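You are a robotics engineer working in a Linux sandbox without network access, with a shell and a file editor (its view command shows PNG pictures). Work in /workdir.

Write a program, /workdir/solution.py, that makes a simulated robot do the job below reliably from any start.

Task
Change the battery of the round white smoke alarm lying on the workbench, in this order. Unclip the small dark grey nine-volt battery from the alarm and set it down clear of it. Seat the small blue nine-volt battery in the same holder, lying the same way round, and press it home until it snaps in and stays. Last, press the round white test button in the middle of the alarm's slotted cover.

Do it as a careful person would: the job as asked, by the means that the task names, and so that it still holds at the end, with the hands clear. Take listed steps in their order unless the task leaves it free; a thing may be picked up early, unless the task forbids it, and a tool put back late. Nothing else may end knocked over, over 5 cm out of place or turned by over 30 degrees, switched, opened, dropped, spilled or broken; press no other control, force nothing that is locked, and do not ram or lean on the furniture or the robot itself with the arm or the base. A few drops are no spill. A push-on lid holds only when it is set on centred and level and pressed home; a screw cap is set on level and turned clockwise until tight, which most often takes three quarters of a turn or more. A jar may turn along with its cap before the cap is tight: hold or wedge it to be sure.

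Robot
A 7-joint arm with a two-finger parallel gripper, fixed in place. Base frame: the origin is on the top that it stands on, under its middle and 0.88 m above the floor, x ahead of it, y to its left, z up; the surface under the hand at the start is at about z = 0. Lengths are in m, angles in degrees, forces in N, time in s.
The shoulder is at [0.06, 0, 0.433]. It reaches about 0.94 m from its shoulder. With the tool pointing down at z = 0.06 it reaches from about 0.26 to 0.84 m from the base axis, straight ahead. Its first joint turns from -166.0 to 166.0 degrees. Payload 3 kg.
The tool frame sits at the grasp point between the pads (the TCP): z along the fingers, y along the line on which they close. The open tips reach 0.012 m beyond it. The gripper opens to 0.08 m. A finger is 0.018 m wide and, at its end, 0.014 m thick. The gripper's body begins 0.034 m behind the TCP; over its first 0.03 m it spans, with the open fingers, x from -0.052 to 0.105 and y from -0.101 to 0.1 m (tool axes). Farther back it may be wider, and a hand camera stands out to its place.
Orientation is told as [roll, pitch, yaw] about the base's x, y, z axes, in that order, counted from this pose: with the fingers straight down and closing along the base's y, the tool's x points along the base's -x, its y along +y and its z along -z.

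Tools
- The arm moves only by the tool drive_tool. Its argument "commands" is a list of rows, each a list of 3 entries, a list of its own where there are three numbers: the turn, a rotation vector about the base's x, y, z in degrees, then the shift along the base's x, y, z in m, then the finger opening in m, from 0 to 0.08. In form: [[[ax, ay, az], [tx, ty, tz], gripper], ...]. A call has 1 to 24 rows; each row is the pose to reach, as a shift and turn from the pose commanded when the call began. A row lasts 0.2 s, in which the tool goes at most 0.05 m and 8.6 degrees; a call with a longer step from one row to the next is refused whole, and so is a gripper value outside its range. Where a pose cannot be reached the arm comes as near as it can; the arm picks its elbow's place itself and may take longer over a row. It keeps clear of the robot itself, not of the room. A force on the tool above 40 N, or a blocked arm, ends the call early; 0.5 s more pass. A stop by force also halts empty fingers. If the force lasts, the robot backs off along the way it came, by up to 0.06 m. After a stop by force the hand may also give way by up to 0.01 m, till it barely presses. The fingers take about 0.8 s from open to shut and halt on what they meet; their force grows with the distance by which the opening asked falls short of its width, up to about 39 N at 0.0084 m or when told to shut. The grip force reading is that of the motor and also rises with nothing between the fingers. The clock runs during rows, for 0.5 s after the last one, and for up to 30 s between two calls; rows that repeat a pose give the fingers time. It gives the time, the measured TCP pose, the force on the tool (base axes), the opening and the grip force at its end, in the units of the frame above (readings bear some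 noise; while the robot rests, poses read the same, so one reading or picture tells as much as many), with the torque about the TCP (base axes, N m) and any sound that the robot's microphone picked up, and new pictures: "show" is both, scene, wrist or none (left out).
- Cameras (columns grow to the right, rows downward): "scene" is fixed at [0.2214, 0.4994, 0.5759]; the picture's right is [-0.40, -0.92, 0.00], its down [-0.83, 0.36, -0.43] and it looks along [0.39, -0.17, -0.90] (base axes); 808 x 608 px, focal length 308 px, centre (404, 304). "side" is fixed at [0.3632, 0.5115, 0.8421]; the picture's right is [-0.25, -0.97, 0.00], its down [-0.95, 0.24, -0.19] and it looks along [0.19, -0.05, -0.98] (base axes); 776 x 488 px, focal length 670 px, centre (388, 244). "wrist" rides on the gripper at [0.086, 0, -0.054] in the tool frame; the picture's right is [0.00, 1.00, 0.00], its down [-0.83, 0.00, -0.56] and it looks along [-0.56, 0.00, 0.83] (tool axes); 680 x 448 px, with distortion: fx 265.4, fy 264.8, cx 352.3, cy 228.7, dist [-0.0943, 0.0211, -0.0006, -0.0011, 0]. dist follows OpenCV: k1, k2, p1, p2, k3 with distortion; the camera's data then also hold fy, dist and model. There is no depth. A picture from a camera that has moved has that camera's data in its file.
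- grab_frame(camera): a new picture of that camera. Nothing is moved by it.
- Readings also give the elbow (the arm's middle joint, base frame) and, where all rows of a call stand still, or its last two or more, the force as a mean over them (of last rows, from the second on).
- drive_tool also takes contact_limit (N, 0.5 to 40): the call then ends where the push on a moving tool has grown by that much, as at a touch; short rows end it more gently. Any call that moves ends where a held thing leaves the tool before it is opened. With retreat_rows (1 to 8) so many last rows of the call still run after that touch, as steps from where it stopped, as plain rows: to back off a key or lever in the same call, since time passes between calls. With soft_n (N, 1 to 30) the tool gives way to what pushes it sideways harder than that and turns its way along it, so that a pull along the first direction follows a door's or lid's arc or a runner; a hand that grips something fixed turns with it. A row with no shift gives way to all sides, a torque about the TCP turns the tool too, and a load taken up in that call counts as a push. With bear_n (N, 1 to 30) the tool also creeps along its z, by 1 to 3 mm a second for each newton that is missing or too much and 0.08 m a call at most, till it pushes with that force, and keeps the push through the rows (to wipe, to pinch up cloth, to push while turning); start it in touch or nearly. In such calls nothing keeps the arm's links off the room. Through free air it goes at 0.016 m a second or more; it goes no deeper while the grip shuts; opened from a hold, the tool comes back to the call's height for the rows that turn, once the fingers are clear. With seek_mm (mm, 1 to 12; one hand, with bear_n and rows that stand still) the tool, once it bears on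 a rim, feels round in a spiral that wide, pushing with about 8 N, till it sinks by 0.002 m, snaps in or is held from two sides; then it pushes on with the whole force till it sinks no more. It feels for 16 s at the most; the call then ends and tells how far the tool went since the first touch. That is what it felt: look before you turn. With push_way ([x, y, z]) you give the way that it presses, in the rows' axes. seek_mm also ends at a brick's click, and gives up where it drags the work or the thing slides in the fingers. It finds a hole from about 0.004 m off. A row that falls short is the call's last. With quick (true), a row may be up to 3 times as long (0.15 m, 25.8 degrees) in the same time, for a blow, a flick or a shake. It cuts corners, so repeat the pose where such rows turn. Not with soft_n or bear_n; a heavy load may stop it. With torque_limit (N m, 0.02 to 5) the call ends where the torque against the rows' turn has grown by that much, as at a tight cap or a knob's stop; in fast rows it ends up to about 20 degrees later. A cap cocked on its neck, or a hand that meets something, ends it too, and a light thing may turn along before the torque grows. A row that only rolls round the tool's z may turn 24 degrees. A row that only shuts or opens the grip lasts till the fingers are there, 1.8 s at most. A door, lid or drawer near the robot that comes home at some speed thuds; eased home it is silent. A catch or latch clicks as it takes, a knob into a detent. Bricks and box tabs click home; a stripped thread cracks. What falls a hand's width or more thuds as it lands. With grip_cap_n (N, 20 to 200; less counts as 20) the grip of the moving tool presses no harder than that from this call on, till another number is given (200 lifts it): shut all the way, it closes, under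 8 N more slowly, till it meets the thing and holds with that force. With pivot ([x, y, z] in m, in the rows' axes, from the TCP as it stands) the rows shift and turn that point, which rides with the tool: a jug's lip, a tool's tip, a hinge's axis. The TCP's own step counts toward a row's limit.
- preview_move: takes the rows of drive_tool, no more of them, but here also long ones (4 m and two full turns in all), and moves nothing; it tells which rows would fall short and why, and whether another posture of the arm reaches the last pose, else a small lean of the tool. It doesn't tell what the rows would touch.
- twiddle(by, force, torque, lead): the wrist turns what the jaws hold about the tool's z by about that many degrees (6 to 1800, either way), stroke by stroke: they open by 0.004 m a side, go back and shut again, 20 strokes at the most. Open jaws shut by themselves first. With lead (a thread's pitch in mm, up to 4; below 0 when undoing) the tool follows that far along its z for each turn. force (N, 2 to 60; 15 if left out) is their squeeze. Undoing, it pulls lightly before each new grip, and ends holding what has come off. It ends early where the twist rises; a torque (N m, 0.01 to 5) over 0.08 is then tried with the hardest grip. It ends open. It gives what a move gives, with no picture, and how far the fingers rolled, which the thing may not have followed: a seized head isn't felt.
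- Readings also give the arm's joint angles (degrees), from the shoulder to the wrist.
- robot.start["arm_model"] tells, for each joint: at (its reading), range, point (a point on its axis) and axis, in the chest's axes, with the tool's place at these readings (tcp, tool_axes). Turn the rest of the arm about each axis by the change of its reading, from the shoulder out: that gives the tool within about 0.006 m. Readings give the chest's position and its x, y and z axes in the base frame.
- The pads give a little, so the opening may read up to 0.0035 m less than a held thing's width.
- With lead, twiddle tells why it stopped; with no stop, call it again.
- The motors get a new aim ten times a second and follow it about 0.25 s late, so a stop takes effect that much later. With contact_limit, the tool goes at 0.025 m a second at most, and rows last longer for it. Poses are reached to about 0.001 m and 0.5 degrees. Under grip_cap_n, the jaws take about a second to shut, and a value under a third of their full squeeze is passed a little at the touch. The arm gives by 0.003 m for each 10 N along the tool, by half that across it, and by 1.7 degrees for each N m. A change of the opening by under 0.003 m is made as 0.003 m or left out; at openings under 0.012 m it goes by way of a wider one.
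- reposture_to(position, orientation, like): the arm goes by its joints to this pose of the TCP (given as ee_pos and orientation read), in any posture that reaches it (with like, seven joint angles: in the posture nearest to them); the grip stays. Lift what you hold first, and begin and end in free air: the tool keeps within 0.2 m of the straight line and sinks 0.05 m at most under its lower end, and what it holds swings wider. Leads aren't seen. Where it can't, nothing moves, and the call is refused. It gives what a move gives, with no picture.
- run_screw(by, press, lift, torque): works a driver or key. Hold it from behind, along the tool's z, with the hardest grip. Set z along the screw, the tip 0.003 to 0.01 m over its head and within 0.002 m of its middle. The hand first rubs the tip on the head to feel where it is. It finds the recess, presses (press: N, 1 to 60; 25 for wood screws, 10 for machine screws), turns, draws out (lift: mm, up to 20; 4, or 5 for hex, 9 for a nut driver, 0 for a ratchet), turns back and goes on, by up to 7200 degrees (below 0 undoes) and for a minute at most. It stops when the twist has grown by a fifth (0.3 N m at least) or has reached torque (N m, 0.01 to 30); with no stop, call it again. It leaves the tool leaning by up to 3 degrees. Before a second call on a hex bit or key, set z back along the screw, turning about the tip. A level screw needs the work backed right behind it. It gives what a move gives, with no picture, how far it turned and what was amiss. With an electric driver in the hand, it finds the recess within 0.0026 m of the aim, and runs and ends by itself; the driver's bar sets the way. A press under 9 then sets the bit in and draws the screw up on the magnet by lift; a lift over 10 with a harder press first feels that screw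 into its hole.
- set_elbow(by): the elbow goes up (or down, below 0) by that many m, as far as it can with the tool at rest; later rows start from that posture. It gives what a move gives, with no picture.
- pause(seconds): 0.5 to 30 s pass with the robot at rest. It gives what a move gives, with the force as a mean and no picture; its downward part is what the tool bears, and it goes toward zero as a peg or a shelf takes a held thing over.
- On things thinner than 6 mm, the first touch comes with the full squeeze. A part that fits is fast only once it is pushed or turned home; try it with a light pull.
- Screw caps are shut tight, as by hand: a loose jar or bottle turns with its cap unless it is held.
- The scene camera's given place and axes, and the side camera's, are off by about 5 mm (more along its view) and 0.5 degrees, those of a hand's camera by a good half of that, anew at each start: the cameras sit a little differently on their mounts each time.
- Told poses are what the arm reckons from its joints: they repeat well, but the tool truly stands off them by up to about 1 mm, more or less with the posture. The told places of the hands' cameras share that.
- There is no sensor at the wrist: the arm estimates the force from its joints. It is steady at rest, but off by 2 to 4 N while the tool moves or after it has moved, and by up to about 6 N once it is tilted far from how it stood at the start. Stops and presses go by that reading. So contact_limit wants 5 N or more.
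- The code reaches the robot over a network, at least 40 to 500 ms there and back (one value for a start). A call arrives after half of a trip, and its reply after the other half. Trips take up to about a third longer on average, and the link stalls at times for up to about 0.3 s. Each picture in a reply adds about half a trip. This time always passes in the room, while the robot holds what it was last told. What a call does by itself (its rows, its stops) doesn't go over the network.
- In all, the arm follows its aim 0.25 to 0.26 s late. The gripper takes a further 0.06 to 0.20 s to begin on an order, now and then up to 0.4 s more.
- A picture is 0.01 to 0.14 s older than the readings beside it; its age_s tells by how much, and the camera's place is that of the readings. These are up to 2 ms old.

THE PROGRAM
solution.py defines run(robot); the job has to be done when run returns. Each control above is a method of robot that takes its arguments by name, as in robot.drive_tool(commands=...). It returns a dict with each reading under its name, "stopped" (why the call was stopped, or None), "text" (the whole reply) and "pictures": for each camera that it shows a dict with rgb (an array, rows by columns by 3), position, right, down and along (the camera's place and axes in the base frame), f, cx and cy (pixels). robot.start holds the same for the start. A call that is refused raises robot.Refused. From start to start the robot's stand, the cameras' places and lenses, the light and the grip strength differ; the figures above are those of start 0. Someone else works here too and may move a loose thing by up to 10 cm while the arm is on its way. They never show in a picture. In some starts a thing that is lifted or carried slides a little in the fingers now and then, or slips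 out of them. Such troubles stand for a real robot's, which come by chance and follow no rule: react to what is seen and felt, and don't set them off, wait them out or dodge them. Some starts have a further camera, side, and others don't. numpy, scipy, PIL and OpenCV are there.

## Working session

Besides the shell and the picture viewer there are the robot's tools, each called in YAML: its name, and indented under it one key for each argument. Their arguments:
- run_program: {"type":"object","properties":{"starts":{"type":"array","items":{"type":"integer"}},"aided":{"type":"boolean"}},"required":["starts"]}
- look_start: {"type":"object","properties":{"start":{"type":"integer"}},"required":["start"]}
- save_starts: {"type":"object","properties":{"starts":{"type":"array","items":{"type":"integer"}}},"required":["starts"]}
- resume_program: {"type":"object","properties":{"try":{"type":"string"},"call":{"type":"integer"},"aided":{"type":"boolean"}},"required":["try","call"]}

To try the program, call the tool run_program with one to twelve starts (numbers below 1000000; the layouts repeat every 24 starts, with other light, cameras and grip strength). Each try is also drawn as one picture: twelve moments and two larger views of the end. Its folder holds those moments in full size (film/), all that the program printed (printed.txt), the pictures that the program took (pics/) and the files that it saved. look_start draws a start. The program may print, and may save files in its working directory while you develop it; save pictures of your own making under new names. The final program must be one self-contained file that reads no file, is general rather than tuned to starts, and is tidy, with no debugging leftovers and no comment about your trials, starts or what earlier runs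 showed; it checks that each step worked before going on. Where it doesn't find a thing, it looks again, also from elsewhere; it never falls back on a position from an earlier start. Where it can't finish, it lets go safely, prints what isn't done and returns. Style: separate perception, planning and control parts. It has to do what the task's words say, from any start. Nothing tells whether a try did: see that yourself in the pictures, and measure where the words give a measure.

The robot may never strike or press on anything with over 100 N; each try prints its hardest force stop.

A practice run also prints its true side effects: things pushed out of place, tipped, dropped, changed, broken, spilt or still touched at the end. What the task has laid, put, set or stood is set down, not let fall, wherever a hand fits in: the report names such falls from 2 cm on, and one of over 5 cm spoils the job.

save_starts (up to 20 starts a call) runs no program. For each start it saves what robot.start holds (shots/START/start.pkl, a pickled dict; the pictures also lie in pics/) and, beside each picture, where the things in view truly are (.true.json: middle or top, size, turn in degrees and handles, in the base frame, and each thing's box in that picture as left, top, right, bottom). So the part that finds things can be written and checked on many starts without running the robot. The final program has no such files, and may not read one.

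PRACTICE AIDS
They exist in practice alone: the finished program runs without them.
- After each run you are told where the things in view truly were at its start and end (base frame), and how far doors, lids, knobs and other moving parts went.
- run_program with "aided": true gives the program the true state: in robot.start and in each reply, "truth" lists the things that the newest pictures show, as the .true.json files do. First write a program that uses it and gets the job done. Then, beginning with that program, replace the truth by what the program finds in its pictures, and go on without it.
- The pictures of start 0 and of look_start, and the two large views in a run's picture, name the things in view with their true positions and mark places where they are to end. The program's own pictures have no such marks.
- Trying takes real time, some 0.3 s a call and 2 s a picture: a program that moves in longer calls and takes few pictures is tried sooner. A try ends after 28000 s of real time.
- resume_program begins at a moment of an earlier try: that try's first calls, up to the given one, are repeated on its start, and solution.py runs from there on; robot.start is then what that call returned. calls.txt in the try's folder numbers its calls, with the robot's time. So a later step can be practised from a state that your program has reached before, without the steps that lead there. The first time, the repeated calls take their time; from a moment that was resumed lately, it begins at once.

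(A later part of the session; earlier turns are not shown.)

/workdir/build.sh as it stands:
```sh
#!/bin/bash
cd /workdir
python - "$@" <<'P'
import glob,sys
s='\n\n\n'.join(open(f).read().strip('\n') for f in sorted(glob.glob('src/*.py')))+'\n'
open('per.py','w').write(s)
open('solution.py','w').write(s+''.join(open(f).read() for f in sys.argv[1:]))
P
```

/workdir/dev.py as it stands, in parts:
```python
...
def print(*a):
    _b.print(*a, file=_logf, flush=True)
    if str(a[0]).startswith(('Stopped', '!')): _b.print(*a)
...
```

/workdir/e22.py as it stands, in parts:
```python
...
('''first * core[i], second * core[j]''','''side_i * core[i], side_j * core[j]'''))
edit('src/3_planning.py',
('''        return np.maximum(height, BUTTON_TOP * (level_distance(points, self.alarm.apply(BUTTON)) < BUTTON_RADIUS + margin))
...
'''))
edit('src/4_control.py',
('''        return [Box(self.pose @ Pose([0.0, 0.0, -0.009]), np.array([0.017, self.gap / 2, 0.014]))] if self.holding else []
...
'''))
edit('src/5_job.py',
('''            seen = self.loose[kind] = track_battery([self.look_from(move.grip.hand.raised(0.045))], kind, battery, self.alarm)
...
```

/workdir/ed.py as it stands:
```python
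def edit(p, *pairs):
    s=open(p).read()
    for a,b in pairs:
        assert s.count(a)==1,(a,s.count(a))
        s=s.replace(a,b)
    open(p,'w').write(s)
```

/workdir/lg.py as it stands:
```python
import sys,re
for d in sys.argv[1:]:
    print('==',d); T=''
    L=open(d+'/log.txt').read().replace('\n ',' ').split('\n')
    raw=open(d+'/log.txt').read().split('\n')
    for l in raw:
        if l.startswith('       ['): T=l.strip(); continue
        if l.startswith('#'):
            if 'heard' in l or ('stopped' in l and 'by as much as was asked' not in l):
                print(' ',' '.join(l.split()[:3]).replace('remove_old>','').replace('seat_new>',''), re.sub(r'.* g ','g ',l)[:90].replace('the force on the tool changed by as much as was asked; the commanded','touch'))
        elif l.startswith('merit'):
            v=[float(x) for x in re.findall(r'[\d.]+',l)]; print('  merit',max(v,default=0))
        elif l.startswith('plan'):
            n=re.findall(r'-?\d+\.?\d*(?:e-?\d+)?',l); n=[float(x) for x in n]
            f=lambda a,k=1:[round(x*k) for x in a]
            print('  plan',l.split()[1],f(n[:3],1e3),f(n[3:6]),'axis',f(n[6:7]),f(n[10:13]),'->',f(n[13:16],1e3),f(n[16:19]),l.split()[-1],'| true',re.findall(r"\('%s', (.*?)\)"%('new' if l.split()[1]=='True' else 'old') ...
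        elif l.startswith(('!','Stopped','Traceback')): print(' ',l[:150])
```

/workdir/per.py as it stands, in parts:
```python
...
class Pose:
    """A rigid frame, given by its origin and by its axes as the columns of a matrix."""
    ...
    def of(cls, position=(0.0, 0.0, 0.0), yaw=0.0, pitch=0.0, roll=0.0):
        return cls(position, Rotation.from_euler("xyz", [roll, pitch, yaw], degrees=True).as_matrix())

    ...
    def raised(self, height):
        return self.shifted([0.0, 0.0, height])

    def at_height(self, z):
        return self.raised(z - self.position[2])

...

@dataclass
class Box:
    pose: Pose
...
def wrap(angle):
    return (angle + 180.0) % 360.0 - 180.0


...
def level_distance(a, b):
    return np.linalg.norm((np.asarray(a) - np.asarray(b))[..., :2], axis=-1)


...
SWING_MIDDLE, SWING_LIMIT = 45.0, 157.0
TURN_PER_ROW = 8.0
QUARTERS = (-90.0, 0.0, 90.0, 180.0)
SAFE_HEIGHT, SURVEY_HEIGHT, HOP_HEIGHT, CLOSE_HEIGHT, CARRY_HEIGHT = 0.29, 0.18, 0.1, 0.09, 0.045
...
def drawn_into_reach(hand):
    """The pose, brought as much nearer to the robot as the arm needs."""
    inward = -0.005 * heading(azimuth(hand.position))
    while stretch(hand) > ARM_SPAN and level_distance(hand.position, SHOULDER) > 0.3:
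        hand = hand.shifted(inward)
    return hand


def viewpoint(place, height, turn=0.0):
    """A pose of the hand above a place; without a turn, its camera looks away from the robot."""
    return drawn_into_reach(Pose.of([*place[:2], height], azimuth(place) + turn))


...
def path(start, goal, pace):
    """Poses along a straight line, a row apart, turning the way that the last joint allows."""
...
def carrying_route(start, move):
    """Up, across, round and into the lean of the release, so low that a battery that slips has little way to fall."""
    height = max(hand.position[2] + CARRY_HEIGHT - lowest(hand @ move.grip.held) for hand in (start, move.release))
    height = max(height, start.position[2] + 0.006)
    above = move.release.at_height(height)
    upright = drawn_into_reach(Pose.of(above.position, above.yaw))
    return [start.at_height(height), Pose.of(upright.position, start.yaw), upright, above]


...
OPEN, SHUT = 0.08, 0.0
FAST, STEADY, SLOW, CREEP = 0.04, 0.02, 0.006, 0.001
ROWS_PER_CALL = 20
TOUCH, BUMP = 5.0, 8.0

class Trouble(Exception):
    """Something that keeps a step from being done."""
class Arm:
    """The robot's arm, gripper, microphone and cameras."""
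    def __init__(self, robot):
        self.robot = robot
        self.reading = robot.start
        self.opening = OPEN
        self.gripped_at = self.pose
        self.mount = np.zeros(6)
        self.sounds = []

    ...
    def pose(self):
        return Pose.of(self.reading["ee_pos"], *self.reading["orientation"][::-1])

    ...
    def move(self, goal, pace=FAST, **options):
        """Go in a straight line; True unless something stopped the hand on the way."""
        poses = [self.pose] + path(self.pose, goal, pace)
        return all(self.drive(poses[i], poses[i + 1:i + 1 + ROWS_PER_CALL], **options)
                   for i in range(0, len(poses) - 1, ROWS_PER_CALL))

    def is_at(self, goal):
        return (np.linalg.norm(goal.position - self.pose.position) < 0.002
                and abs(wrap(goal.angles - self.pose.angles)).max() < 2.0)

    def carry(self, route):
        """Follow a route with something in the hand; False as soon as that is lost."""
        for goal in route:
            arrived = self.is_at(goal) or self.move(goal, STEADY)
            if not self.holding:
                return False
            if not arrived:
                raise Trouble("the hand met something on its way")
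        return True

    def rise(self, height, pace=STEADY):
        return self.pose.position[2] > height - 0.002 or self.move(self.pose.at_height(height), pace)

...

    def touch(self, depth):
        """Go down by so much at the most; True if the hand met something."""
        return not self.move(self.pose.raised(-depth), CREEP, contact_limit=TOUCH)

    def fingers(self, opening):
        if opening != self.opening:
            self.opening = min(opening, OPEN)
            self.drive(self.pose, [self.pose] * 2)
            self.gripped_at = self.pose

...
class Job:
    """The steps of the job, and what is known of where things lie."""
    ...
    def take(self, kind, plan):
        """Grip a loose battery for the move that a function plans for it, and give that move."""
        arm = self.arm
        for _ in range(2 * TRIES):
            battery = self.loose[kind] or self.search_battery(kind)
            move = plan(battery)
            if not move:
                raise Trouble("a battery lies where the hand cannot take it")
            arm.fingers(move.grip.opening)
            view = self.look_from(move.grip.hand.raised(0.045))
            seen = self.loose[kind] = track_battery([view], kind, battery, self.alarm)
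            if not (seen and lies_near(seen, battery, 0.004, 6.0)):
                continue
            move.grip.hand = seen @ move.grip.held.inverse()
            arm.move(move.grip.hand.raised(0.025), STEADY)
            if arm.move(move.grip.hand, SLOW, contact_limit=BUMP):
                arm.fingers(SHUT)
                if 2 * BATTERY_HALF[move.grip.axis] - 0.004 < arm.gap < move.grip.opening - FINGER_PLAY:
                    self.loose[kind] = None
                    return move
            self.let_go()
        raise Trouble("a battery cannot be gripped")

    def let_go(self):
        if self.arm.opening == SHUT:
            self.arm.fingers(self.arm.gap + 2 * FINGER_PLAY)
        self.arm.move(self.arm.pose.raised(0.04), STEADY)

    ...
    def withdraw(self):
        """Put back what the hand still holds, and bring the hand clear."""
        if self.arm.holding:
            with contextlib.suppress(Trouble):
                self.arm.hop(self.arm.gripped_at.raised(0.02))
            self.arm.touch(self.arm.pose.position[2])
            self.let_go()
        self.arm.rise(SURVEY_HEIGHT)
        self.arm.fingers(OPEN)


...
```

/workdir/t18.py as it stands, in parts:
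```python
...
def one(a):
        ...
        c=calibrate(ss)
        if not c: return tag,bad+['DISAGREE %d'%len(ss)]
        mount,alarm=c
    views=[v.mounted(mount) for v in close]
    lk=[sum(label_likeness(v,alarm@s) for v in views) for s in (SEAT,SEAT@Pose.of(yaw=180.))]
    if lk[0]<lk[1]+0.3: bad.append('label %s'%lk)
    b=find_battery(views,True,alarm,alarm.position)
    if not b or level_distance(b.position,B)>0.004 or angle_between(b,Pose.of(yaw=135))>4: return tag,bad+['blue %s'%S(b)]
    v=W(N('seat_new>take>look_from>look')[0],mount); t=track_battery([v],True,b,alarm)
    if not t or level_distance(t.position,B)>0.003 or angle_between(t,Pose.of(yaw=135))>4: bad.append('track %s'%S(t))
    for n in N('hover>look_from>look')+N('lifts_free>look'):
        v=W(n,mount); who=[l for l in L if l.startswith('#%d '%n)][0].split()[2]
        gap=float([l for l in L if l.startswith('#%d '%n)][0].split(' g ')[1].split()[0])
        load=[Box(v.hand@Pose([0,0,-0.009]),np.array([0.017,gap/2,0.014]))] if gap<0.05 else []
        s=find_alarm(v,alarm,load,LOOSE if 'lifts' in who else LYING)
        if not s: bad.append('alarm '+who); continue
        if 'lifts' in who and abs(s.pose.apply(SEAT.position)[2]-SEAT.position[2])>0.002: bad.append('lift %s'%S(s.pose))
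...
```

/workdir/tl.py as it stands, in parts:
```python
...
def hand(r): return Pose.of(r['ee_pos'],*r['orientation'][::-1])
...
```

```bash
cd /workdir && python lg.py runs/029_start21 runs/029_start6 | cut -c1-220; grep -n "^       \[" runs/029_start21/log.txt | tail -2 | cut -c1-200; wc -l runs/029_start21/log.txt; ls runs/029_start21 | tr '\n' ' '
```

```text
== runs/029_start21
  #27 47.4 unclip g 0.0441  {'heard': 'pop'}
  !dropped old [0.0733 0.0126]
  plan False [400, 423, 8] [180, 0, 23] axis [1] [0, 0, 23] -> [361, 405, 14] [0, 0, 23] False) | true ['[0.399, 0.422, 0.009], 23.0, 180']
  plan True [524, 623, 8] [0, 0, 135] axis [0] [0, 10, -135] -> [487, 492, 39] [0, 10, -45] True) | true ['[0.524, 0.622, 0.009], 135.0, 0']
  !dropped new [-0.0485 -0.0003]
  plan True [501, 547, 32] [0, 0, 134] axis [0] [0, 0, -136] -> [486, 492, 38] [0, 0, -45] True) | true ['[0.524, 0.622, 0.009], 135.0, 0']
  #109 202.2 press g 0.0  {'heard': 'snap'}
  #122 220.6 test_alarm>press g 0.0  {'heard': 'click'}
== runs/029_start6
  #26 41.0 unclip g 0.0444  {'heard': 'pop'}
  !dropped old [0.0576 0.0153]
  plan False [496, 449, 22] [0, 50, -132] axis [1] [0, 10, 48] -> [430, 405, 29] [0, 10, 48] False) | true ['[0.496, 0.448, 0.023], -132.0, 50']
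  plan True [594, 623, 8] [0, 0, 135] axis [0] [0, 20, -135] -> [558, 490, 40] [0, 20, -45] True) | true ['[0.594, 0.622, 0.009], 135.0, 0']
  !dropped new [-0.0539 -0.0032]
  plan True [602, 580, 8] [-180, 0, 130] axis [0] [0, 10, -140] -> [365, 344, 16] [0, 10, 138] False) | true ['[0.602, 0.579, 0.009], 130.0, 180']
  plan True [366, 344, 8] [-180, 0, 48] axis [0] [0, -22, 138] -> [361, 348, 21] [0, 48, 138] False) | true ['[0.367, 0.343, 0.009], 48.0, 180']
  plan True [362, 347, 13] [90, 0, 48] axis [0] [0, 24, -42] -> [367, 342, 19] [0, -25, 138] False) | true ['[0.362, 0.346, 0.013], 48.0, 90']
  #141 240.3 set_down>_faulty>carry>move g 0.0345 stopped in row 3: the held thing left the tool; the commanded pose is now the mea
  plan True [363, 363, 8] [0, 0, 44] axis [0] [0, 0, 134] -> [556, 492, 38] [0, 0, -46] True) | true ['[0.364, 0.362, 0.009], 44.0, 0']
  #182 298.5 press g 0.0  {'heard': 'snap'}
  #195 314.4 test_alarm>press g 0.0  {'heard': 'click, click'}
  #198 318.1 test_alarm>press>move g 0.0  {'heard': 'click'}
55:       [('smo', [0.468, 0.51, 0.017], -135.0, 0), ('old', [0.399, 0.422, 0.009], 23.0, 180), ('new', [0.524, 0.622, 0.009], 135.0, 0)]
62:       [('smo', [0.468, 0.51, 0.017], -135.0, 0), ('old', [0.399, 0.422, 0.009], 23.0, 180), ('new', [0.524, 0.622, 0.009], 135.0, 0)]
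150 runs/029_start21/log.txt
calls.txt film film.png log.txt pics printed.txt r001.pkl r002.pkl r003.pkl r007.pkl r009.pkl r012.pkl r015.pkl r019.pkl r029.pkl r035.pkl r037.pkl r039.pkl r041.pkl r046.pkl r057.pkl r063.pkl r074.pkl r076.pkl r078.pkl r080.pkl r083.pkl r091.pkl r093.pkl r099.pkl r113.pkl r115.pkl r130.pkl solution.py 
```

View /workdir/runs/029_start21/film.png

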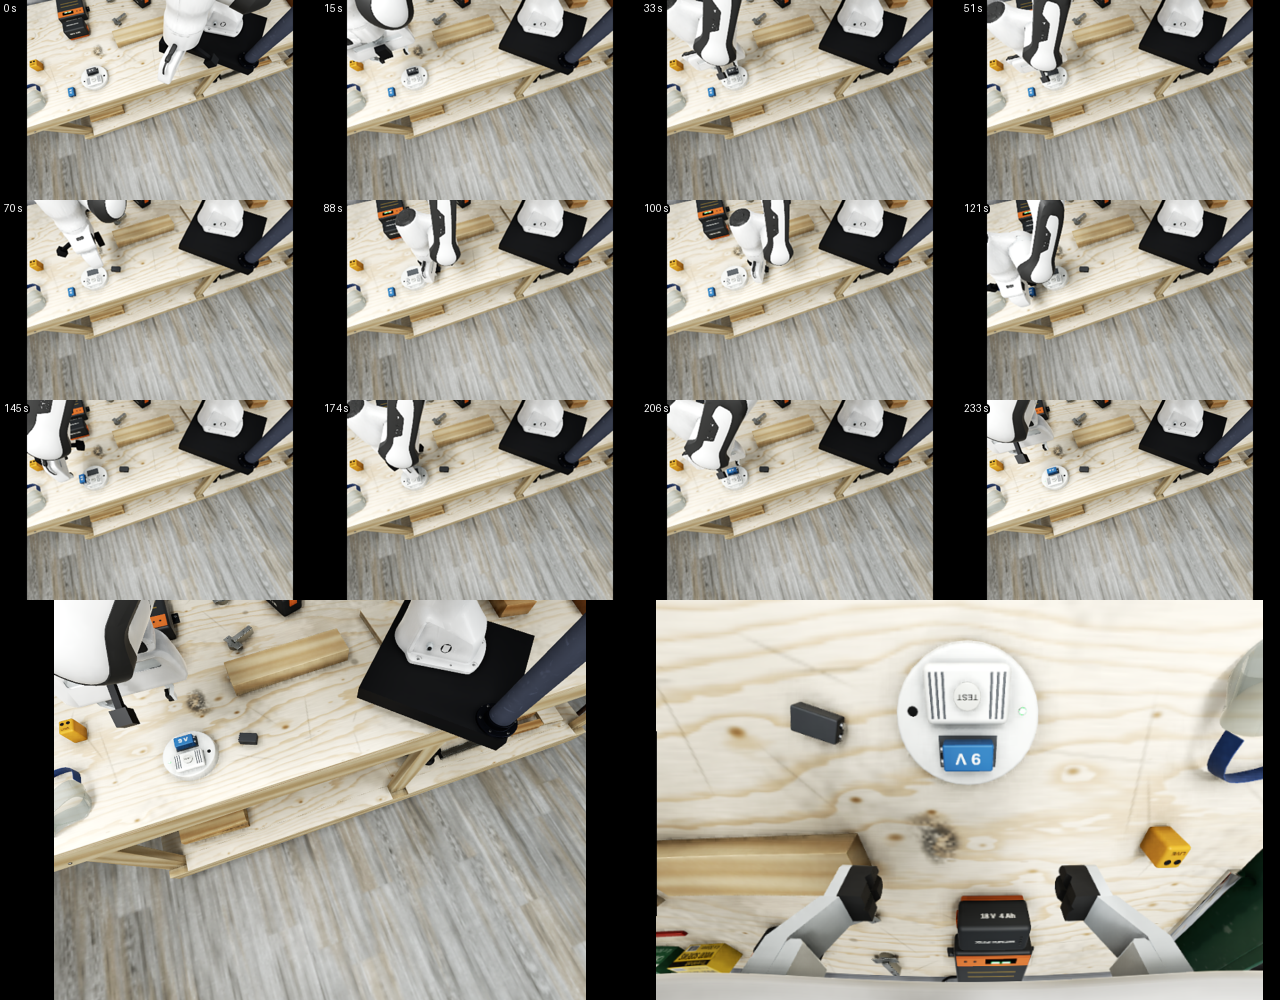

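```bash
cd /workdir && cat > exp_giveup.py <<'E'

_aim = Job.aim_at_seat
def _a(self, move):
    _aim(self, move)
    raise Trouble("test of giving up")
Job.aim_at_seat = _a
E
./build.sh dev.py exp_giveup.py
```

```text
(no output)
```

run_program:
  starts: [0]
  aided: true

```text
start 0: the program ran to its end; ended at 131 s after 67 calls; force stops 0; side effects: none; picture: runs/030_start0/film.png
truly, at the start (base frame, m): smoke alarm middle [0.537, 0.509, 0.017], turned -135.0 degrees; smoke alarm test key middle [0.519, 0.528, 0.036], slid to -0.0 (shut 0.0, open 0.002); old nine volt battery middle [0.556, 0.491, 0.031], turned -135.0 degrees; hanging cleat middle [0.453, 0.141, 0.019], turned -132.0 degrees; new nine volt battery middle [0.594, 0.622, 0.009], turned 135.0 degrees; cup hinge middle [0.629, 0.113, 0.01], turned -105.0 degrees
truly, at the end (base frame, m): smoke alarm middle [0.536, 0.508, 0.017], turned -136.0 degrees; smoke alarm test key middle [0.518, 0.527, 0.036], slid to -0.0 (shut 0.0, open 0.002); new nine volt battery middle [0.559, 0.515, 0.038], turned -45.0 degrees; old nine volt battery middle [0.428, 0.403, 0.009], turned -136.0 degrees; outlet tester middle [0.834, 0.58, 0.011], turned -135.0 degrees; safety goggles middle [0.749, 0.75, 0.037], turned -115.0 degrees; battery pack middle [0.788, 0.307, 0.031], turned -135.0 degrees; hanging cleat middle [0.453, 0.141, 0.019], turned -132.0 degrees; cup hinge middle [0.629, 0.113, 0.01], turned -105.0 degrees
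truly, parts that move: smoke alarm test key slides from 0 (shut) to 2 (open) mm: -0 at the start, -0 to -0 on the way, -0 at the end
Stopped: test of giving up. Not done: seating the new battery, pressing the test button.
```

```bash
cd /workdir && grep "^#" runs/030_start0/log.txt | tail -24 | sed 's/seat_new>//; s/lay_in_holder>//' | cut -c1-230
```

```text
#44 83.1 take>move [0.5912, 0.619, 0.0164] [-0.5, 19.8, -135.5] F [-3.2, -0.1, -0.9] g 0.0603  
#45 85.0 take>fingers [0.5915, 0.6186, 0.0166] [-0.1, 19.9, -135.3] F [-0.7, -0.4, -1.1] g 0.0444  
#46 86.3 _a>aim_at_seat>carry>move [0.5914, 0.6187, 0.0608] [-0.2, 19.8, -135.3] F [-1.1, 1.6, -1.2] g 0.0444  
#47 88.7 _a>aim_at_seat>carry>move [0.5563, 0.4869, 0.063] [-0.1, -0.1, -135.0] F [-1.5, 1.0, -1.7] g 0.0444  
#48 93.5 _a>aim_at_seat>carry>move [0.5565, 0.487, 0.0627] [0.2, 0.0, 65.7] F [-2.2, -0.9, 0.0] g 0.0444  
#49 97.2 _a>aim_at_seat>carry>move [0.5565, 0.4867, 0.0617] [-0.2, 0.2, -45.7] F [-2.3, 0.5, -1.5] g 0.0444  
#50 98.6 _a>aim_at_seat>carry>move [0.5557, 0.4871, 0.0622] [-0.1, 19.8, -46.1] F [-1.1, 1.3, -2.2] g 0.0444  
#51 99.5 _a>aim_at_seat>hover>look_from>look [0.5558, 0.4871, 0.062] [-0.1, 19.7, -46.1] F [-1.1, 1.3, -2.5] g 0.0444  
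#52 101.0 _a>aim_at_seat>hover>look_from>hop>move [0.5574, 0.4873, 0.0481] [0.2, 19.0, -46.0] F [-2.0, 1.2, -2.3] g 0.0444  
#53 102.0 _a>aim_at_seat>hover>look_from>look [0.5572, 0.4871, 0.0479] [0.1, 18.9, -46.0] F [-2.1, 1.2, -1.7] g 0.0444  
#54 103.5 _a>aim_at_seat>move [0.5571, 0.4874, 0.045] [0.3, 18.5, -45.4] F [-2.3, 0.5, -1.6] g 0.0444  
#55 104.8 withdraw>hop>rise>move [0.5576, 0.4869, 0.1001] [-0.1, 18.6, -45.7] F [-1.8, -0.2, -2.5] g 0.0444  
#56 107.8 withdraw>hop>move [0.5656, 0.5249, 0.0999] [-0.1, 18.9, 33.6] F [-0.1, 0.3, -1.7] g 0.0444  {'out of reach, approached as far as the arm can': 'row 11 (row 11: the arm is stretched; short by 0.006 m and 8.0 degrees)'}
#57 108.9 withdraw>hop>move [0.5642, 0.5249, 0.1007] [-0.1, 18.9, 37.7] F [-0.9, 0.8, -1.5] g 0.0444  {'out of reach, approached as far as the arm can': 'row 1 (row 1: the arm is stretched; short by 0.004 m and 4.0 degrees)'}
#58 109.9 withdraw>hop>move [0.5632, 0.5252, 0.0992] [-0.1, 18.9, 41.6] F [-1.3, 1.1, -0.8] g 0.0444  {'out of reach, approached as far as the arm can': 'row 1 (row 1: the arm is stretched; short by 0.005 m and 4.0 degrees)'}
#59 110.9 withdraw>hop>move [0.563, 0.526, 0.0987] [0.0, 18.7, 44.9] F [-0.9, 0.7, 0.0] g 0.0444  {'out of reach, approached as far as the arm can': 'row 1 (row 1: the arm is stretched; short by 0.004 m and 5.0 degrees)'}
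#60 115.4 withdraw>touch>move [0.562, 0.5238, 0.0823] [0.0, 18.6, 44.8] F [-1.8, -1.0, -3.3] g 0.0444  {'out of reach, approached as far as the arm can': 'row 19 (row 19: the arm is stretched; short by 0.003 m and 0.0 degrees)'}
#61 119.4 withdraw>touch>move [0.5597, 0.522, 0.0671] [0.0, 18.6, 44.8] F [-3.0, -0.1, -1.1] g 0.0444  {'out of reach, approached as far as the arm can': 'row 16 (row 16: the arm is stretched; short by 0.003 m and 0.0 degrees)'}
#62 123.3 withdraw>touch>move [0.5583, 0.5204, 0.0539] [0.0, 18.5, 44.8] F [-1.7, 0.8, -1.6] g 0.0444  {'out of reach, approached as far as the arm can': 'row 16 (row 16: the arm is stretched; short by 0.003 m and 0.0 degrees)'}
#63 125.4 withdraw>touch>move [0.5574, 0.5196, 0.0511] [0.0, 18.6, 44.8] F [-1.9, -0.1, 1.1] g 0.0444 stopped in row 6: the force on the tool changed by as much as was asked; the commanded pos 
#64 126.8 withdraw>let_go>fingers [0.5575, 0.52, 0.0511] [0.1, 18.4, 44.8] F [-1.8, -0.6, 0.4] g 0.0603  
#65 127.9 withdraw>let_go>move [0.5574, 0.5201, 0.0902] [0.1, 18.6, 44.8] F [0.5, -0.3, -2.5] g 0.0603  
#66 129.8 withdraw>rise>move [0.5581, 0.5197, 0.1806] [0.1, 18.6, 44.8] F [-0.4, 0.0, -1.3] g 0.0603  
#67 131.3 withdraw>fingers [0.5583, 0.5198, 0.1808] [0.1, 18.6, 44.8] F [-0.6, 0.2, -1.9] g 0.08  
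```

```bash
cd /workdir && for d in runs/01[5-9]_* runs/02*; do [ -f $d/log.txt ] && grep -H "out of reach" $d/log.txt | sed 's/seat_new>//; s/remove_old>//; s/ F \[.*as the arm can//; s/runs.//; s/.log.txt//' | cut -c1-210; done | head -40; cat runs/0[12]*/log.txt | grep -o "{'[a-z ,]*'" | sort | uniq -c
```

```text
017_start10:#97 201.8 take>look_from>hop>move [0.2472, 0.3517, 0.0977] [0.2, -21.5, 72.6]': 'row 1 (row 1: joint 6 at its end (1 is at the shoulder); short by 0.016 m and 1.0 degrees)'}
017_start10:#99 204.5 take>move [0.2469, 0.3517, 0.0946] [0.2, -21.4, 72.6]': 'row 1 (row 1: joint 6 at its end (1 is at the shoulder); short by 0.015 m and 1.0 degrees)'}
017_start10:#100 205.9 take>move [0.2477, 0.3524, 0.0895] [0.1, -20.9, 72.1]': 'row 2 (row 2: joint 6 at its end (1 is at the shoulder); short by 0.007 m and 0.0 degrees)'}
017_start10:#105 215.4 take>look_from>hop>move [0.2476, 0.3525, 0.0949] [0.1, -21.3, 71.6]': 'row 3 (row 3: joint 6 at its end (1 is at the shoulder); short by 0.016 m and 1.0 degrees)'}
017_start10:#107 218.2 take>move [0.2476, 0.3525, 0.0926] [0.1, -21.3, 71.6]': 'row 1 (row 1: joint 6 at its end (1 is at the shoulder); short by 0.015 m and 0.0 degrees)'}
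017_start10:#108 219.6 take>move [0.2486, 0.3529, 0.0871] [0.6, -20.7, 71.4]': 'row 2 (row 2: joint 6 at its end (1 is at the shoulder); short by 0.006 m and 0.0 degrees)'}
017_start10:#113 228.6 take>look_from>hop>move [0.2482, 0.3532, 0.0941] [0.1, -21.3, 71.6]': 'row 3 (row 3: joint 6 at its end (1 is at the shoulder); short by 0.016 m and 1.0 degrees)'}
017_start10:#115 231.3 take>move [0.2481, 0.3532, 0.0912] [0.1, -21.3, 71.6]': 'row 1 (row 1: joint 6 at its end (1 is at the shoulder); short by 0.015 m and 0.0 degrees)'}
017_start10:#116 232.8 take>move [0.2478, 0.3544, 0.0858] [0.5, -20.7, 71.3]': 'row 2 (row 2: joint 6 at its end (1 is at the shoulder); short by 0.006 m and 0.0 degrees)'}
017_start10:#121 241.8 take>look_from>hop>move [0.2482, 0.3535, 0.0938] [0.5, -21.1, 70.7]': 'row 3 (row 3: joint 6 at its end (1 is at the shoulder); short by 0.016 m and 1.0 degrees)'}
017_start10:#123 244.7 take>move [0.2481, 0.3533, 0.0907] [0.5, -21.1, 70.7]': 'row 1 (row 1: joint 6 at its end (1 is at the shoulder); short by 0.015 m and 1.0 degrees)'}
017_start10:#124 246.0 take>move [0.2483, 0.3542, 0.0855] [0.5, -20.6, 70.8]': 'row 2 (row 2: joint 6 at its end (1 is at the shoulder); short by 0.007 m and 0.0 degrees)'}
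017_start10:#129 255.1 take>look_from>hop>move [0.2484, 0.3532, 0.0935] [0.0, -21.2, 70.9]': 'row 3 (row 3: joint 6 at its end (1 is at the shoulder); short by 0.015 m and 1.0 degrees)'}
017_start10:#131 257.8 take>move [0.2479, 0.3535, 0.0902] [0.4, -21.1, 71.1]': 'row 1 (row 1: joint 6 at its end (1 is at the shoulder); short by 0.014 m and 0.0 degrees)'}
017_start10:#132 259.3 take>move [0.2481, 0.3537, 0.0856] [0.3, -20.6, 71.1]': 'row 2 (row 2: joint 6 at its end (1 is at the shoulder); short by 0.006 m and 0.0 degrees)'}
017_start10:#137 268.9 take>look_from>hop>move [0.2481, 0.353, 0.0931] [0.4, -21.1, 71.1]': 'row 3 (row 3: joint 6 at its end (1 is at the shoulder); short by 0.016 m and 1.0 degrees)'}
017_start10:#139 271.6 take>move [0.2482, 0.3536, 0.091] [0.4, -21.1, 71.1]': 'row 1 (row 1: joint 6 at its end (1 is at the shoulder); short by 0.014 m and 0.0 degrees)'}
017_start10:#140 273.0 take>move [0.2489, 0.3544, 0.0863] [0.3, -20.6, 71.1]': 'row 2 (row 2: joint 6 at its end (1 is at the shoulder); short by 0.007 m and 0.0 degrees)'}
017_start10:#145 281.9 take>look_from>hop>move [0.2483, 0.3528, 0.0942] [0.4, -21.1, 71.1]': 'row 3 (row 3: joint 6 at its end (1 is at the shoulder); short by 0.016 m and 1.0 degrees)'}
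017_start10:#147 284.6 take>move [0.2484, 0.3534, 0.0911] [0.4, -21.1, 71.1]': 'row 1 (row 1: joint 6 at its end (1 is at the shoulder); short by 0.015 m and 0.0 degrees)'}
017_start10:#148 286.0 take>move [0.2482, 0.3537, 0.0864] [0.3, -20.6, 71.1]': 'row 2 (row 2: joint 6 at its end (1 is at the shoulder); short by 0.007 m and 0.0 degrees)'}
017_start10:#153 294.9 take>look_from>hop>move [0.2482, 0.3529, 0.0947] [0.4, -21.1, 71.1]': 'row 3 (row 3: joint 6 at its end (1 is at the shoulder); short by 0.017 m and 1.0 degrees)'}
017_start10:#155 297.6 take>move [0.2484, 0.3538, 0.0917] [0.4, -21.1, 71.1]': 'row 1 (row 1: joint 6 at its end (1 is at the shoulder); short by 0.015 m and 0.0 degrees)'}
017_start10:#156 299.0 take>move [0.2483, 0.3536, 0.0868] [0.4, -20.7, 70.7]': 'row 2 (row 2: joint 6 at its end (1 is at the shoulder); short by 0.007 m and 0.0 degrees)'}
017_start10:#161 307.9 take>look_from>hop>move [0.2483, 0.3532, 0.0938] [0.5, -21.2, 70.7]': 'row 3 (row 3: joint 6 at its end (1 is at the shoulder); short by 0.016 m and 1.0 degrees)'}
017_start10:#163 310.8 take>move [0.2483, 0.3534, 0.0913] [0.5, -21.2, 70.7]': 'row 1 (row 1: joint 6 at its end (1 is at the shoulder); short by 0.015 m and 0.0 degrees)'}
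017_start10:#164 312.2 take>move [0.2485, 0.3541, 0.087] [0.4, -20.7, 70.8]': 'row 2 (row 2: joint 6 at its end (1 is at the shoulder); short by 0.007 m and 0.0 degrees)'}
017_start10:#169 321.4 take>look_from>hop>move [0.2477, 0.3537, 0.0928] [0.5, -21.1, 70.8]': 'row 3 (row 3: joint 6 at its end (1 is at the shoulder); short by 0.015 m and 1.0 degrees)'}
017_start10:#171 324.1 take>move [0.2484, 0.3531, 0.0905] [0.5, -21.1, 70.8]': 'row 1 (row 1: joint 6 at its end (1 is at the shoulder); short by 0.014 m and 0.0 degrees)'}
017_start10:#172 325.5 take>move [0.2488, 0.3542, 0.0848] [0.4, -20.6, 70.8]': 'row 2 (row 2: joint 6 at its end (1 is at the shoulder); short by 0.007 m and 0.0 degrees)'}
017_start13:#69 114.8 take>search_battery>look_from>hop>move [0.5514, 0.6446, 0.1404] [-0.3, 17.2, 153.2]': 'row 10 (row 10: the arm is stretched; short by 0.001 m and 8.0 degrees)'}
017_start13:#70 115.8 take>search_battery>look_from>hop>move [0.5494, 0.6425, 0.1404] [-0.6, 17.1, 149.2]': 'row 1 (row 1: the arm is stretched; short by 0.002 m and 4.0 degrees)'}
017_start13:#71 116.7 take>search_battery>look_from>hop>move [0.5489, 0.6416, 0.1404] [-0.8, 17.1, 147.7]': 'row 1 (row 1: the arm is stretched; short by 0.001 m and 6.0 degrees)'}
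017_start13:#72 117.5 take>search_battery>look_from>hop>move [0.5482, 0.6402, 0.1405] [-0.8, 17.1, 146.2]': 'row 1 (row 1: the arm is stretched; short by 0.001 m and 6.0 degrees)'}
017_start13:#74 119.2 take>search_battery>look_from>hop>move [0.5478, 0.6387, 0.1409] [-1.0, 16.7, 143.7]': 'row 1 (row 1: the arm is stretched; short by 0.0 m and 5.0 degrees)'}
017_start13:#75 120.2 take>search_battery>look_from>hop>move [0.5459, 0.6384, 0.1391] [-0.9, 16.3, 142.6]': 'row 1 (row 1: the arm is stretched; short by 0.0 m and 6.0 degrees)'}
020_start13:#57 103.5 take>search_battery>look_from>hop>move [0.5233, 0.666, 0.1396] [-0.1, 19.4, 156.5]': 'row 12 (row 12: the arm is stretched; short by 0.001 m and 8.0 degrees)'}
020_start13:#58 104.7 take>search_battery>look_from>hop>move [0.5229, 0.665, 0.1405] [-0.4, 19.0, 155.0]': 'row 1 (row 1: the arm is stretched; short by 0.0 m and 7.0 degrees)'}
020_start13:#59 105.5 take>search_battery>look_from>hop>move [0.5226, 0.6638, 0.1403] [-0.4, 19.0, 153.5]': 'row 1 (row 1: the arm is stretched; short by 0.0 m and 6.0 degrees)'}
020_start13:#60 106.4 take>search_battery>look_from>hop>move [0.5209, 0.6626, 0.1404] [-0.5, 19.0, 151.5]': 'row 1 (row 1: the arm is stretched; short by 0.001 m and 6.0 degrees)'}
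      4 {'hardest press of base, trunk or arm so far'
    189 {'heard'
     83 {'out of reach, approached as far as the arm can'
    148 {'taken'
```

```bash
cd /workdir && cat > e23.py <<'E'
from ed import edit
edit('src/3_planning.py',
('''def viewpoint(place''','''def upright(hand):
    return drawn_into_reach(Pose.of(hand.position, hand.yaw))


def viewpoint(place'''),
('''@dataclass
class Bench:''','''def hopping_route(start, goal):
    """Up and across to above a goal: higher if it is far off, and with the hand upright if the arm needs that."""
    distance = level_distance(start.position, goal.position)
    if distance < 0.02 and abs(wrap(goal.yaw - start.yaw)) < 10.0:
        return []
    height = max(SAFE_HEIGHT if distance > 0.25 else HOP_HEIGHT, start.position[2], goal.position[2])
    lifted, above = start.at_height(height), drawn_into_reach(goal.at_height(height))
    if all(map(reachable, path(lifted, above, FAST))):
        return [lifted, above]
    return [lifted, upright(lifted), upright(above), above]


@dataclass
class Bench:'''),
('''    upright = drawn_into_reach(Pose.of(above.position, above.yaw))
    return [start.at_height(height), Pose.of(upright.position, start.yaw), upright, above]
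''','''    return [start.at_height(height), Pose.of(upright(above).position, start.yaw), upright(above), above]
'''),
('''TURN_PER_ROW = 8.0
''','''FAST, STEADY, SLOW, CREEP = 0.04, 0.02, 0.006, 0.001
TURN_PER_ROW = 8.0
'''))
s=open('src/4_control.py').read()
a=s.index('    def carry(self, route):'); b=s.index('    def touch(self, depth):')
s=s[:a]+'''    def follow(self, route, pace=STEADY):
        """Pass through the poses of a route; False as soon as something that the hand held is lost."""
        held = self.holding
        for goal in route:
            arrived = self.is_at(goal) or self.move(goal, pace)
            if held and not self.holding:
                return False
            if not arrived:
                raise Trouble("the hand met something on its way")
        return True

    def carry(self, route):
        return self.holding and self.follow(route)

    def hop(self, goal):
        return self.follow(hopping_route(self.pose, goal), FAST) and self.follow([goal])

'''+s[b:]
s=s.replace('FAST, STEADY, SLOW, CREEP = 0.04, 0.02, 0.006, 0.001\n','')
s=s.replace('''            self.gripped_at = self.pose

''','''            if opening == SHUT:
                self.gripped_at = self.pose

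''')
open('src/4_control.py','w').write(s)
edit('src/5_job.py',
('''        if self.arm.holding:
            with contextlib.suppress(Trouble):
                self.arm.hop(self.arm.gripped_at.raised(0.02))
            self.arm.touch(self.arm.pose.position[2])
            self.let_go()
        self.arm.rise(SURVEY_HEIGHT)
        self.arm.fingers(OPEN)
''','''        arm = self.arm
        if arm.holding:
            with contextlib.suppress(Trouble):
                arm.hop(arm.gripped_at.raised(0.02))
        if arm.holding:
            arm.touch(arm.pose.position[2])
            self.let_go()
        if arm.pose.position[2] < SURVEY_HEIGHT:
            arm.move(arm.pose.at_height(SURVEY_HEIGHT), STEADY)
        arm.fingers(OPEN)
'''))
E
python e23.py && grep -n "hop(\|rise(" src/*.py; cat > exp_slipaim.py <<'E'

_move = Arm.move
_hit = []
def _m(self, goal, pace=FAST, **o):
    import traceback
    names = [f.name for f in traceback.extract_stack()]
    if self.holding and 'hover' in names and not _hit:
        _hit.append(1)
        self.fingers(OPEN)
        print('!lost while aiming')
        return False
    return _move(self, goal, pace, **o)
Arm.move = _m
_aim = Job.aim_at_seat
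def _a(self, move):
    ok = _aim(self, move)
    if ok and self.arm.robot.start['ee_pos'][0] > 0.4: raise Trouble("test of giving up")
    return ok
Job.aim_at_seat = _a
E
./build.sh dev.py exp_slipaim.py; awk 'length>120' per.py
```

```text
src/4_control.py:82:    def hop(self, goal):
src/5_job.py:32:        self.arm.hop(hand)
src/5_job.py:36:        self.arm.hop(hand)
src/5_job.py:289:                arm.hop(arm.gripped_at.raised(0.02))
```

run_program:
  starts: [0,13,6]
  aided: true

```text
start 0: the program ran to its end; ended at 161 s after 85 calls; force stops 0; side effects: none; picture: runs/031_start0/film.png
truly, at the start (base frame, m): smoke alarm middle [0.537, 0.509, 0.017], turned -135.0 degrees; smoke alarm test key middle [0.519, 0.528, 0.036], slid to -0.0 (shut 0.0, open 0.002); old nine volt battery middle [0.556, 0.491, 0.031], turned -135.0 degrees; hanging cleat middle [0.453, 0.141, 0.019], turned -132.0 degrees; new nine volt battery middle [0.594, 0.622, 0.009], turned 135.0 degrees; cup hinge middle [0.629, 0.113, 0.01], turned -105.0 degrees
truly, at the end (base frame, m): smoke alarm middle [0.537, 0.509, 0.017], turned -135.0 degrees; smoke alarm test key middle [0.518, 0.527, 0.036], slid to -0.0 (shut 0.0, open 0.002); new nine volt battery middle [0.555, 0.491, 0.032], turned -134.0 degrees; old nine volt battery middle [0.43, 0.404, 0.009], turned -135.0 degrees; battery pack middle [0.788, 0.307, 0.031], turned -135.0 degrees; outlet tester middle [0.834, 0.58, 0.011], turned -135.0 degrees; safety goggles middle [0.749, 0.75, 0.037], turned -115.0 degrees; hanging cleat middle [0.453, 0.141, 0.019], turned -132.0 degrees; cup hinge middle [0.629, 0.113, 0.01], turned -105.0 degrees
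truly, parts that move: smoke alarm test key slides from 0 (shut) to 2 (open) mm: -0 at the start, -0 to -0 on the way, -0 at the end
!lost while aiming
Stopped: test of giving up. Not done: seating the new battery, pressing the test button.

start 13: the program ran to its end; ended at 236 s after 146 calls; force stops 0; side effects: none; picture: runs/031_start13/film.png
truly, at the start (base frame, m): smoke alarm middle [0.502, 0.544, 0.017], turned -135.0 degrees; smoke alarm test key middle [0.484, 0.563, 0.036], slid to -0.0 (shut 0.0, open 0.002)
truly, at the end (base frame, m): smoke alarm middle [0.502, 0.544, 0.017], turned -135.0 degrees; smoke alarm test key middle [0.484, 0.563, 0.036], slid to -0.0 (shut 0.0, open 0.002); new nine volt battery middle [0.521, 0.526, 0.031], turned -134.0 degrees; old nine volt battery middle [0.396, 0.441, 0.009], turned -135.0 degrees; battery pack middle [0.752, 0.342, 0.031], turned -135.0 degrees; outlet tester middle [0.799, 0.615, 0.011], turned -135.0 degrees; safety goggles middle [0.714, 0.785, 0.037], turned -115.0 degrees; hanging cleat middle [0.417, 0.177, 0.019], turned -132.0 degrees; cup hinge middle [0.593, 0.148, 0.01], turned -105.0 degrees
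truly, parts that move: smoke alarm test key slides from 0 (shut) to 2 (open) mm: -0 at the start, -0 to 2 on the way, -0 at the end
!lost while aiming

start 6: the program ran to its end; ended at 243 s after 156 calls; force stops 0; side effects: none; picture: runs/031_start6/film.png
truly, at the start (base frame, m): smoke alarm middle [0.537, 0.509, 0.017], turned -135.0 degrees; smoke alarm test key middle [0.519, 0.528, 0.036], slid to -0.0 (shut 0.0, open 0.002); old nine volt battery middle [0.556, 0.491, 0.031], turned -135.0 degrees; hanging cleat middle [0.453, 0.141, 0.019], turned -132.0 degrees
truly, at the end (base frame, m): smoke alarm middle [0.536, 0.506, 0.017], turned -136.0 degrees; smoke alarm test key middle [0.518, 0.525, 0.036], slid to -0.0 (shut 0.0, open 0.002); new nine volt battery middle [0.554, 0.488, 0.031], turned -136.0 degrees; old nine volt battery middle [0.428, 0.402, 0.009], turned -139.0 degrees; battery pack middle [0.788, 0.307, 0.031], turned -135.0 degrees; outlet tester middle [0.834, 0.58, 0.011], turned -135.0 degrees; safety goggles middle [0.749, 0.75, 0.037], turned -115.0 degrees; hanging cleat middle [0.453, 0.141, 0.019], turned -132.0 degrees; cup hinge middle [0.629, 0.113, 0.01], turned -105.0 degrees
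truly, parts that move: smoke alarm test key slides from 0 (shut) to 2 (open) mm: -0 at the start, -0 to 2 on the way, -0 at the end
!lost while aiming
```

```bash
cd /workdir && grep -c "out of reach" runs/031_*/log.txt; ./build.sh && python -c "import solution" && grep -n "print(\|open(\|truth\|pickle" solution.py; grep -n "#" solution.py | grep -v "=====" ; awk 'length>120' solution.py; cp solution.py solution_v4.py
```

```text
runs/031_start0/log.txt:0
runs/031_start13/log.txt:0
runs/031_start6/log.txt:0
1372:        print(f"Stopped: {trouble}. Not done: {', '.join(name for name, _ in steps)}.")
24:# Geometry
139:# The hand's frame sits at the grasp point: y along the closing line, z up along the fingers,
140:# the camera on the side of -x.
146:# A battery's frame sits in its middle: x toward the terminals, z out of the printed face.
152:# The alarm's frame sits on the bench under its middle: x along the holder, y from cover to holder.
197:# Perception
689:# Planning
959:# Control
1067:# The job
1094:    # Looking
1178:    # Handling
1299:    # Steps
```

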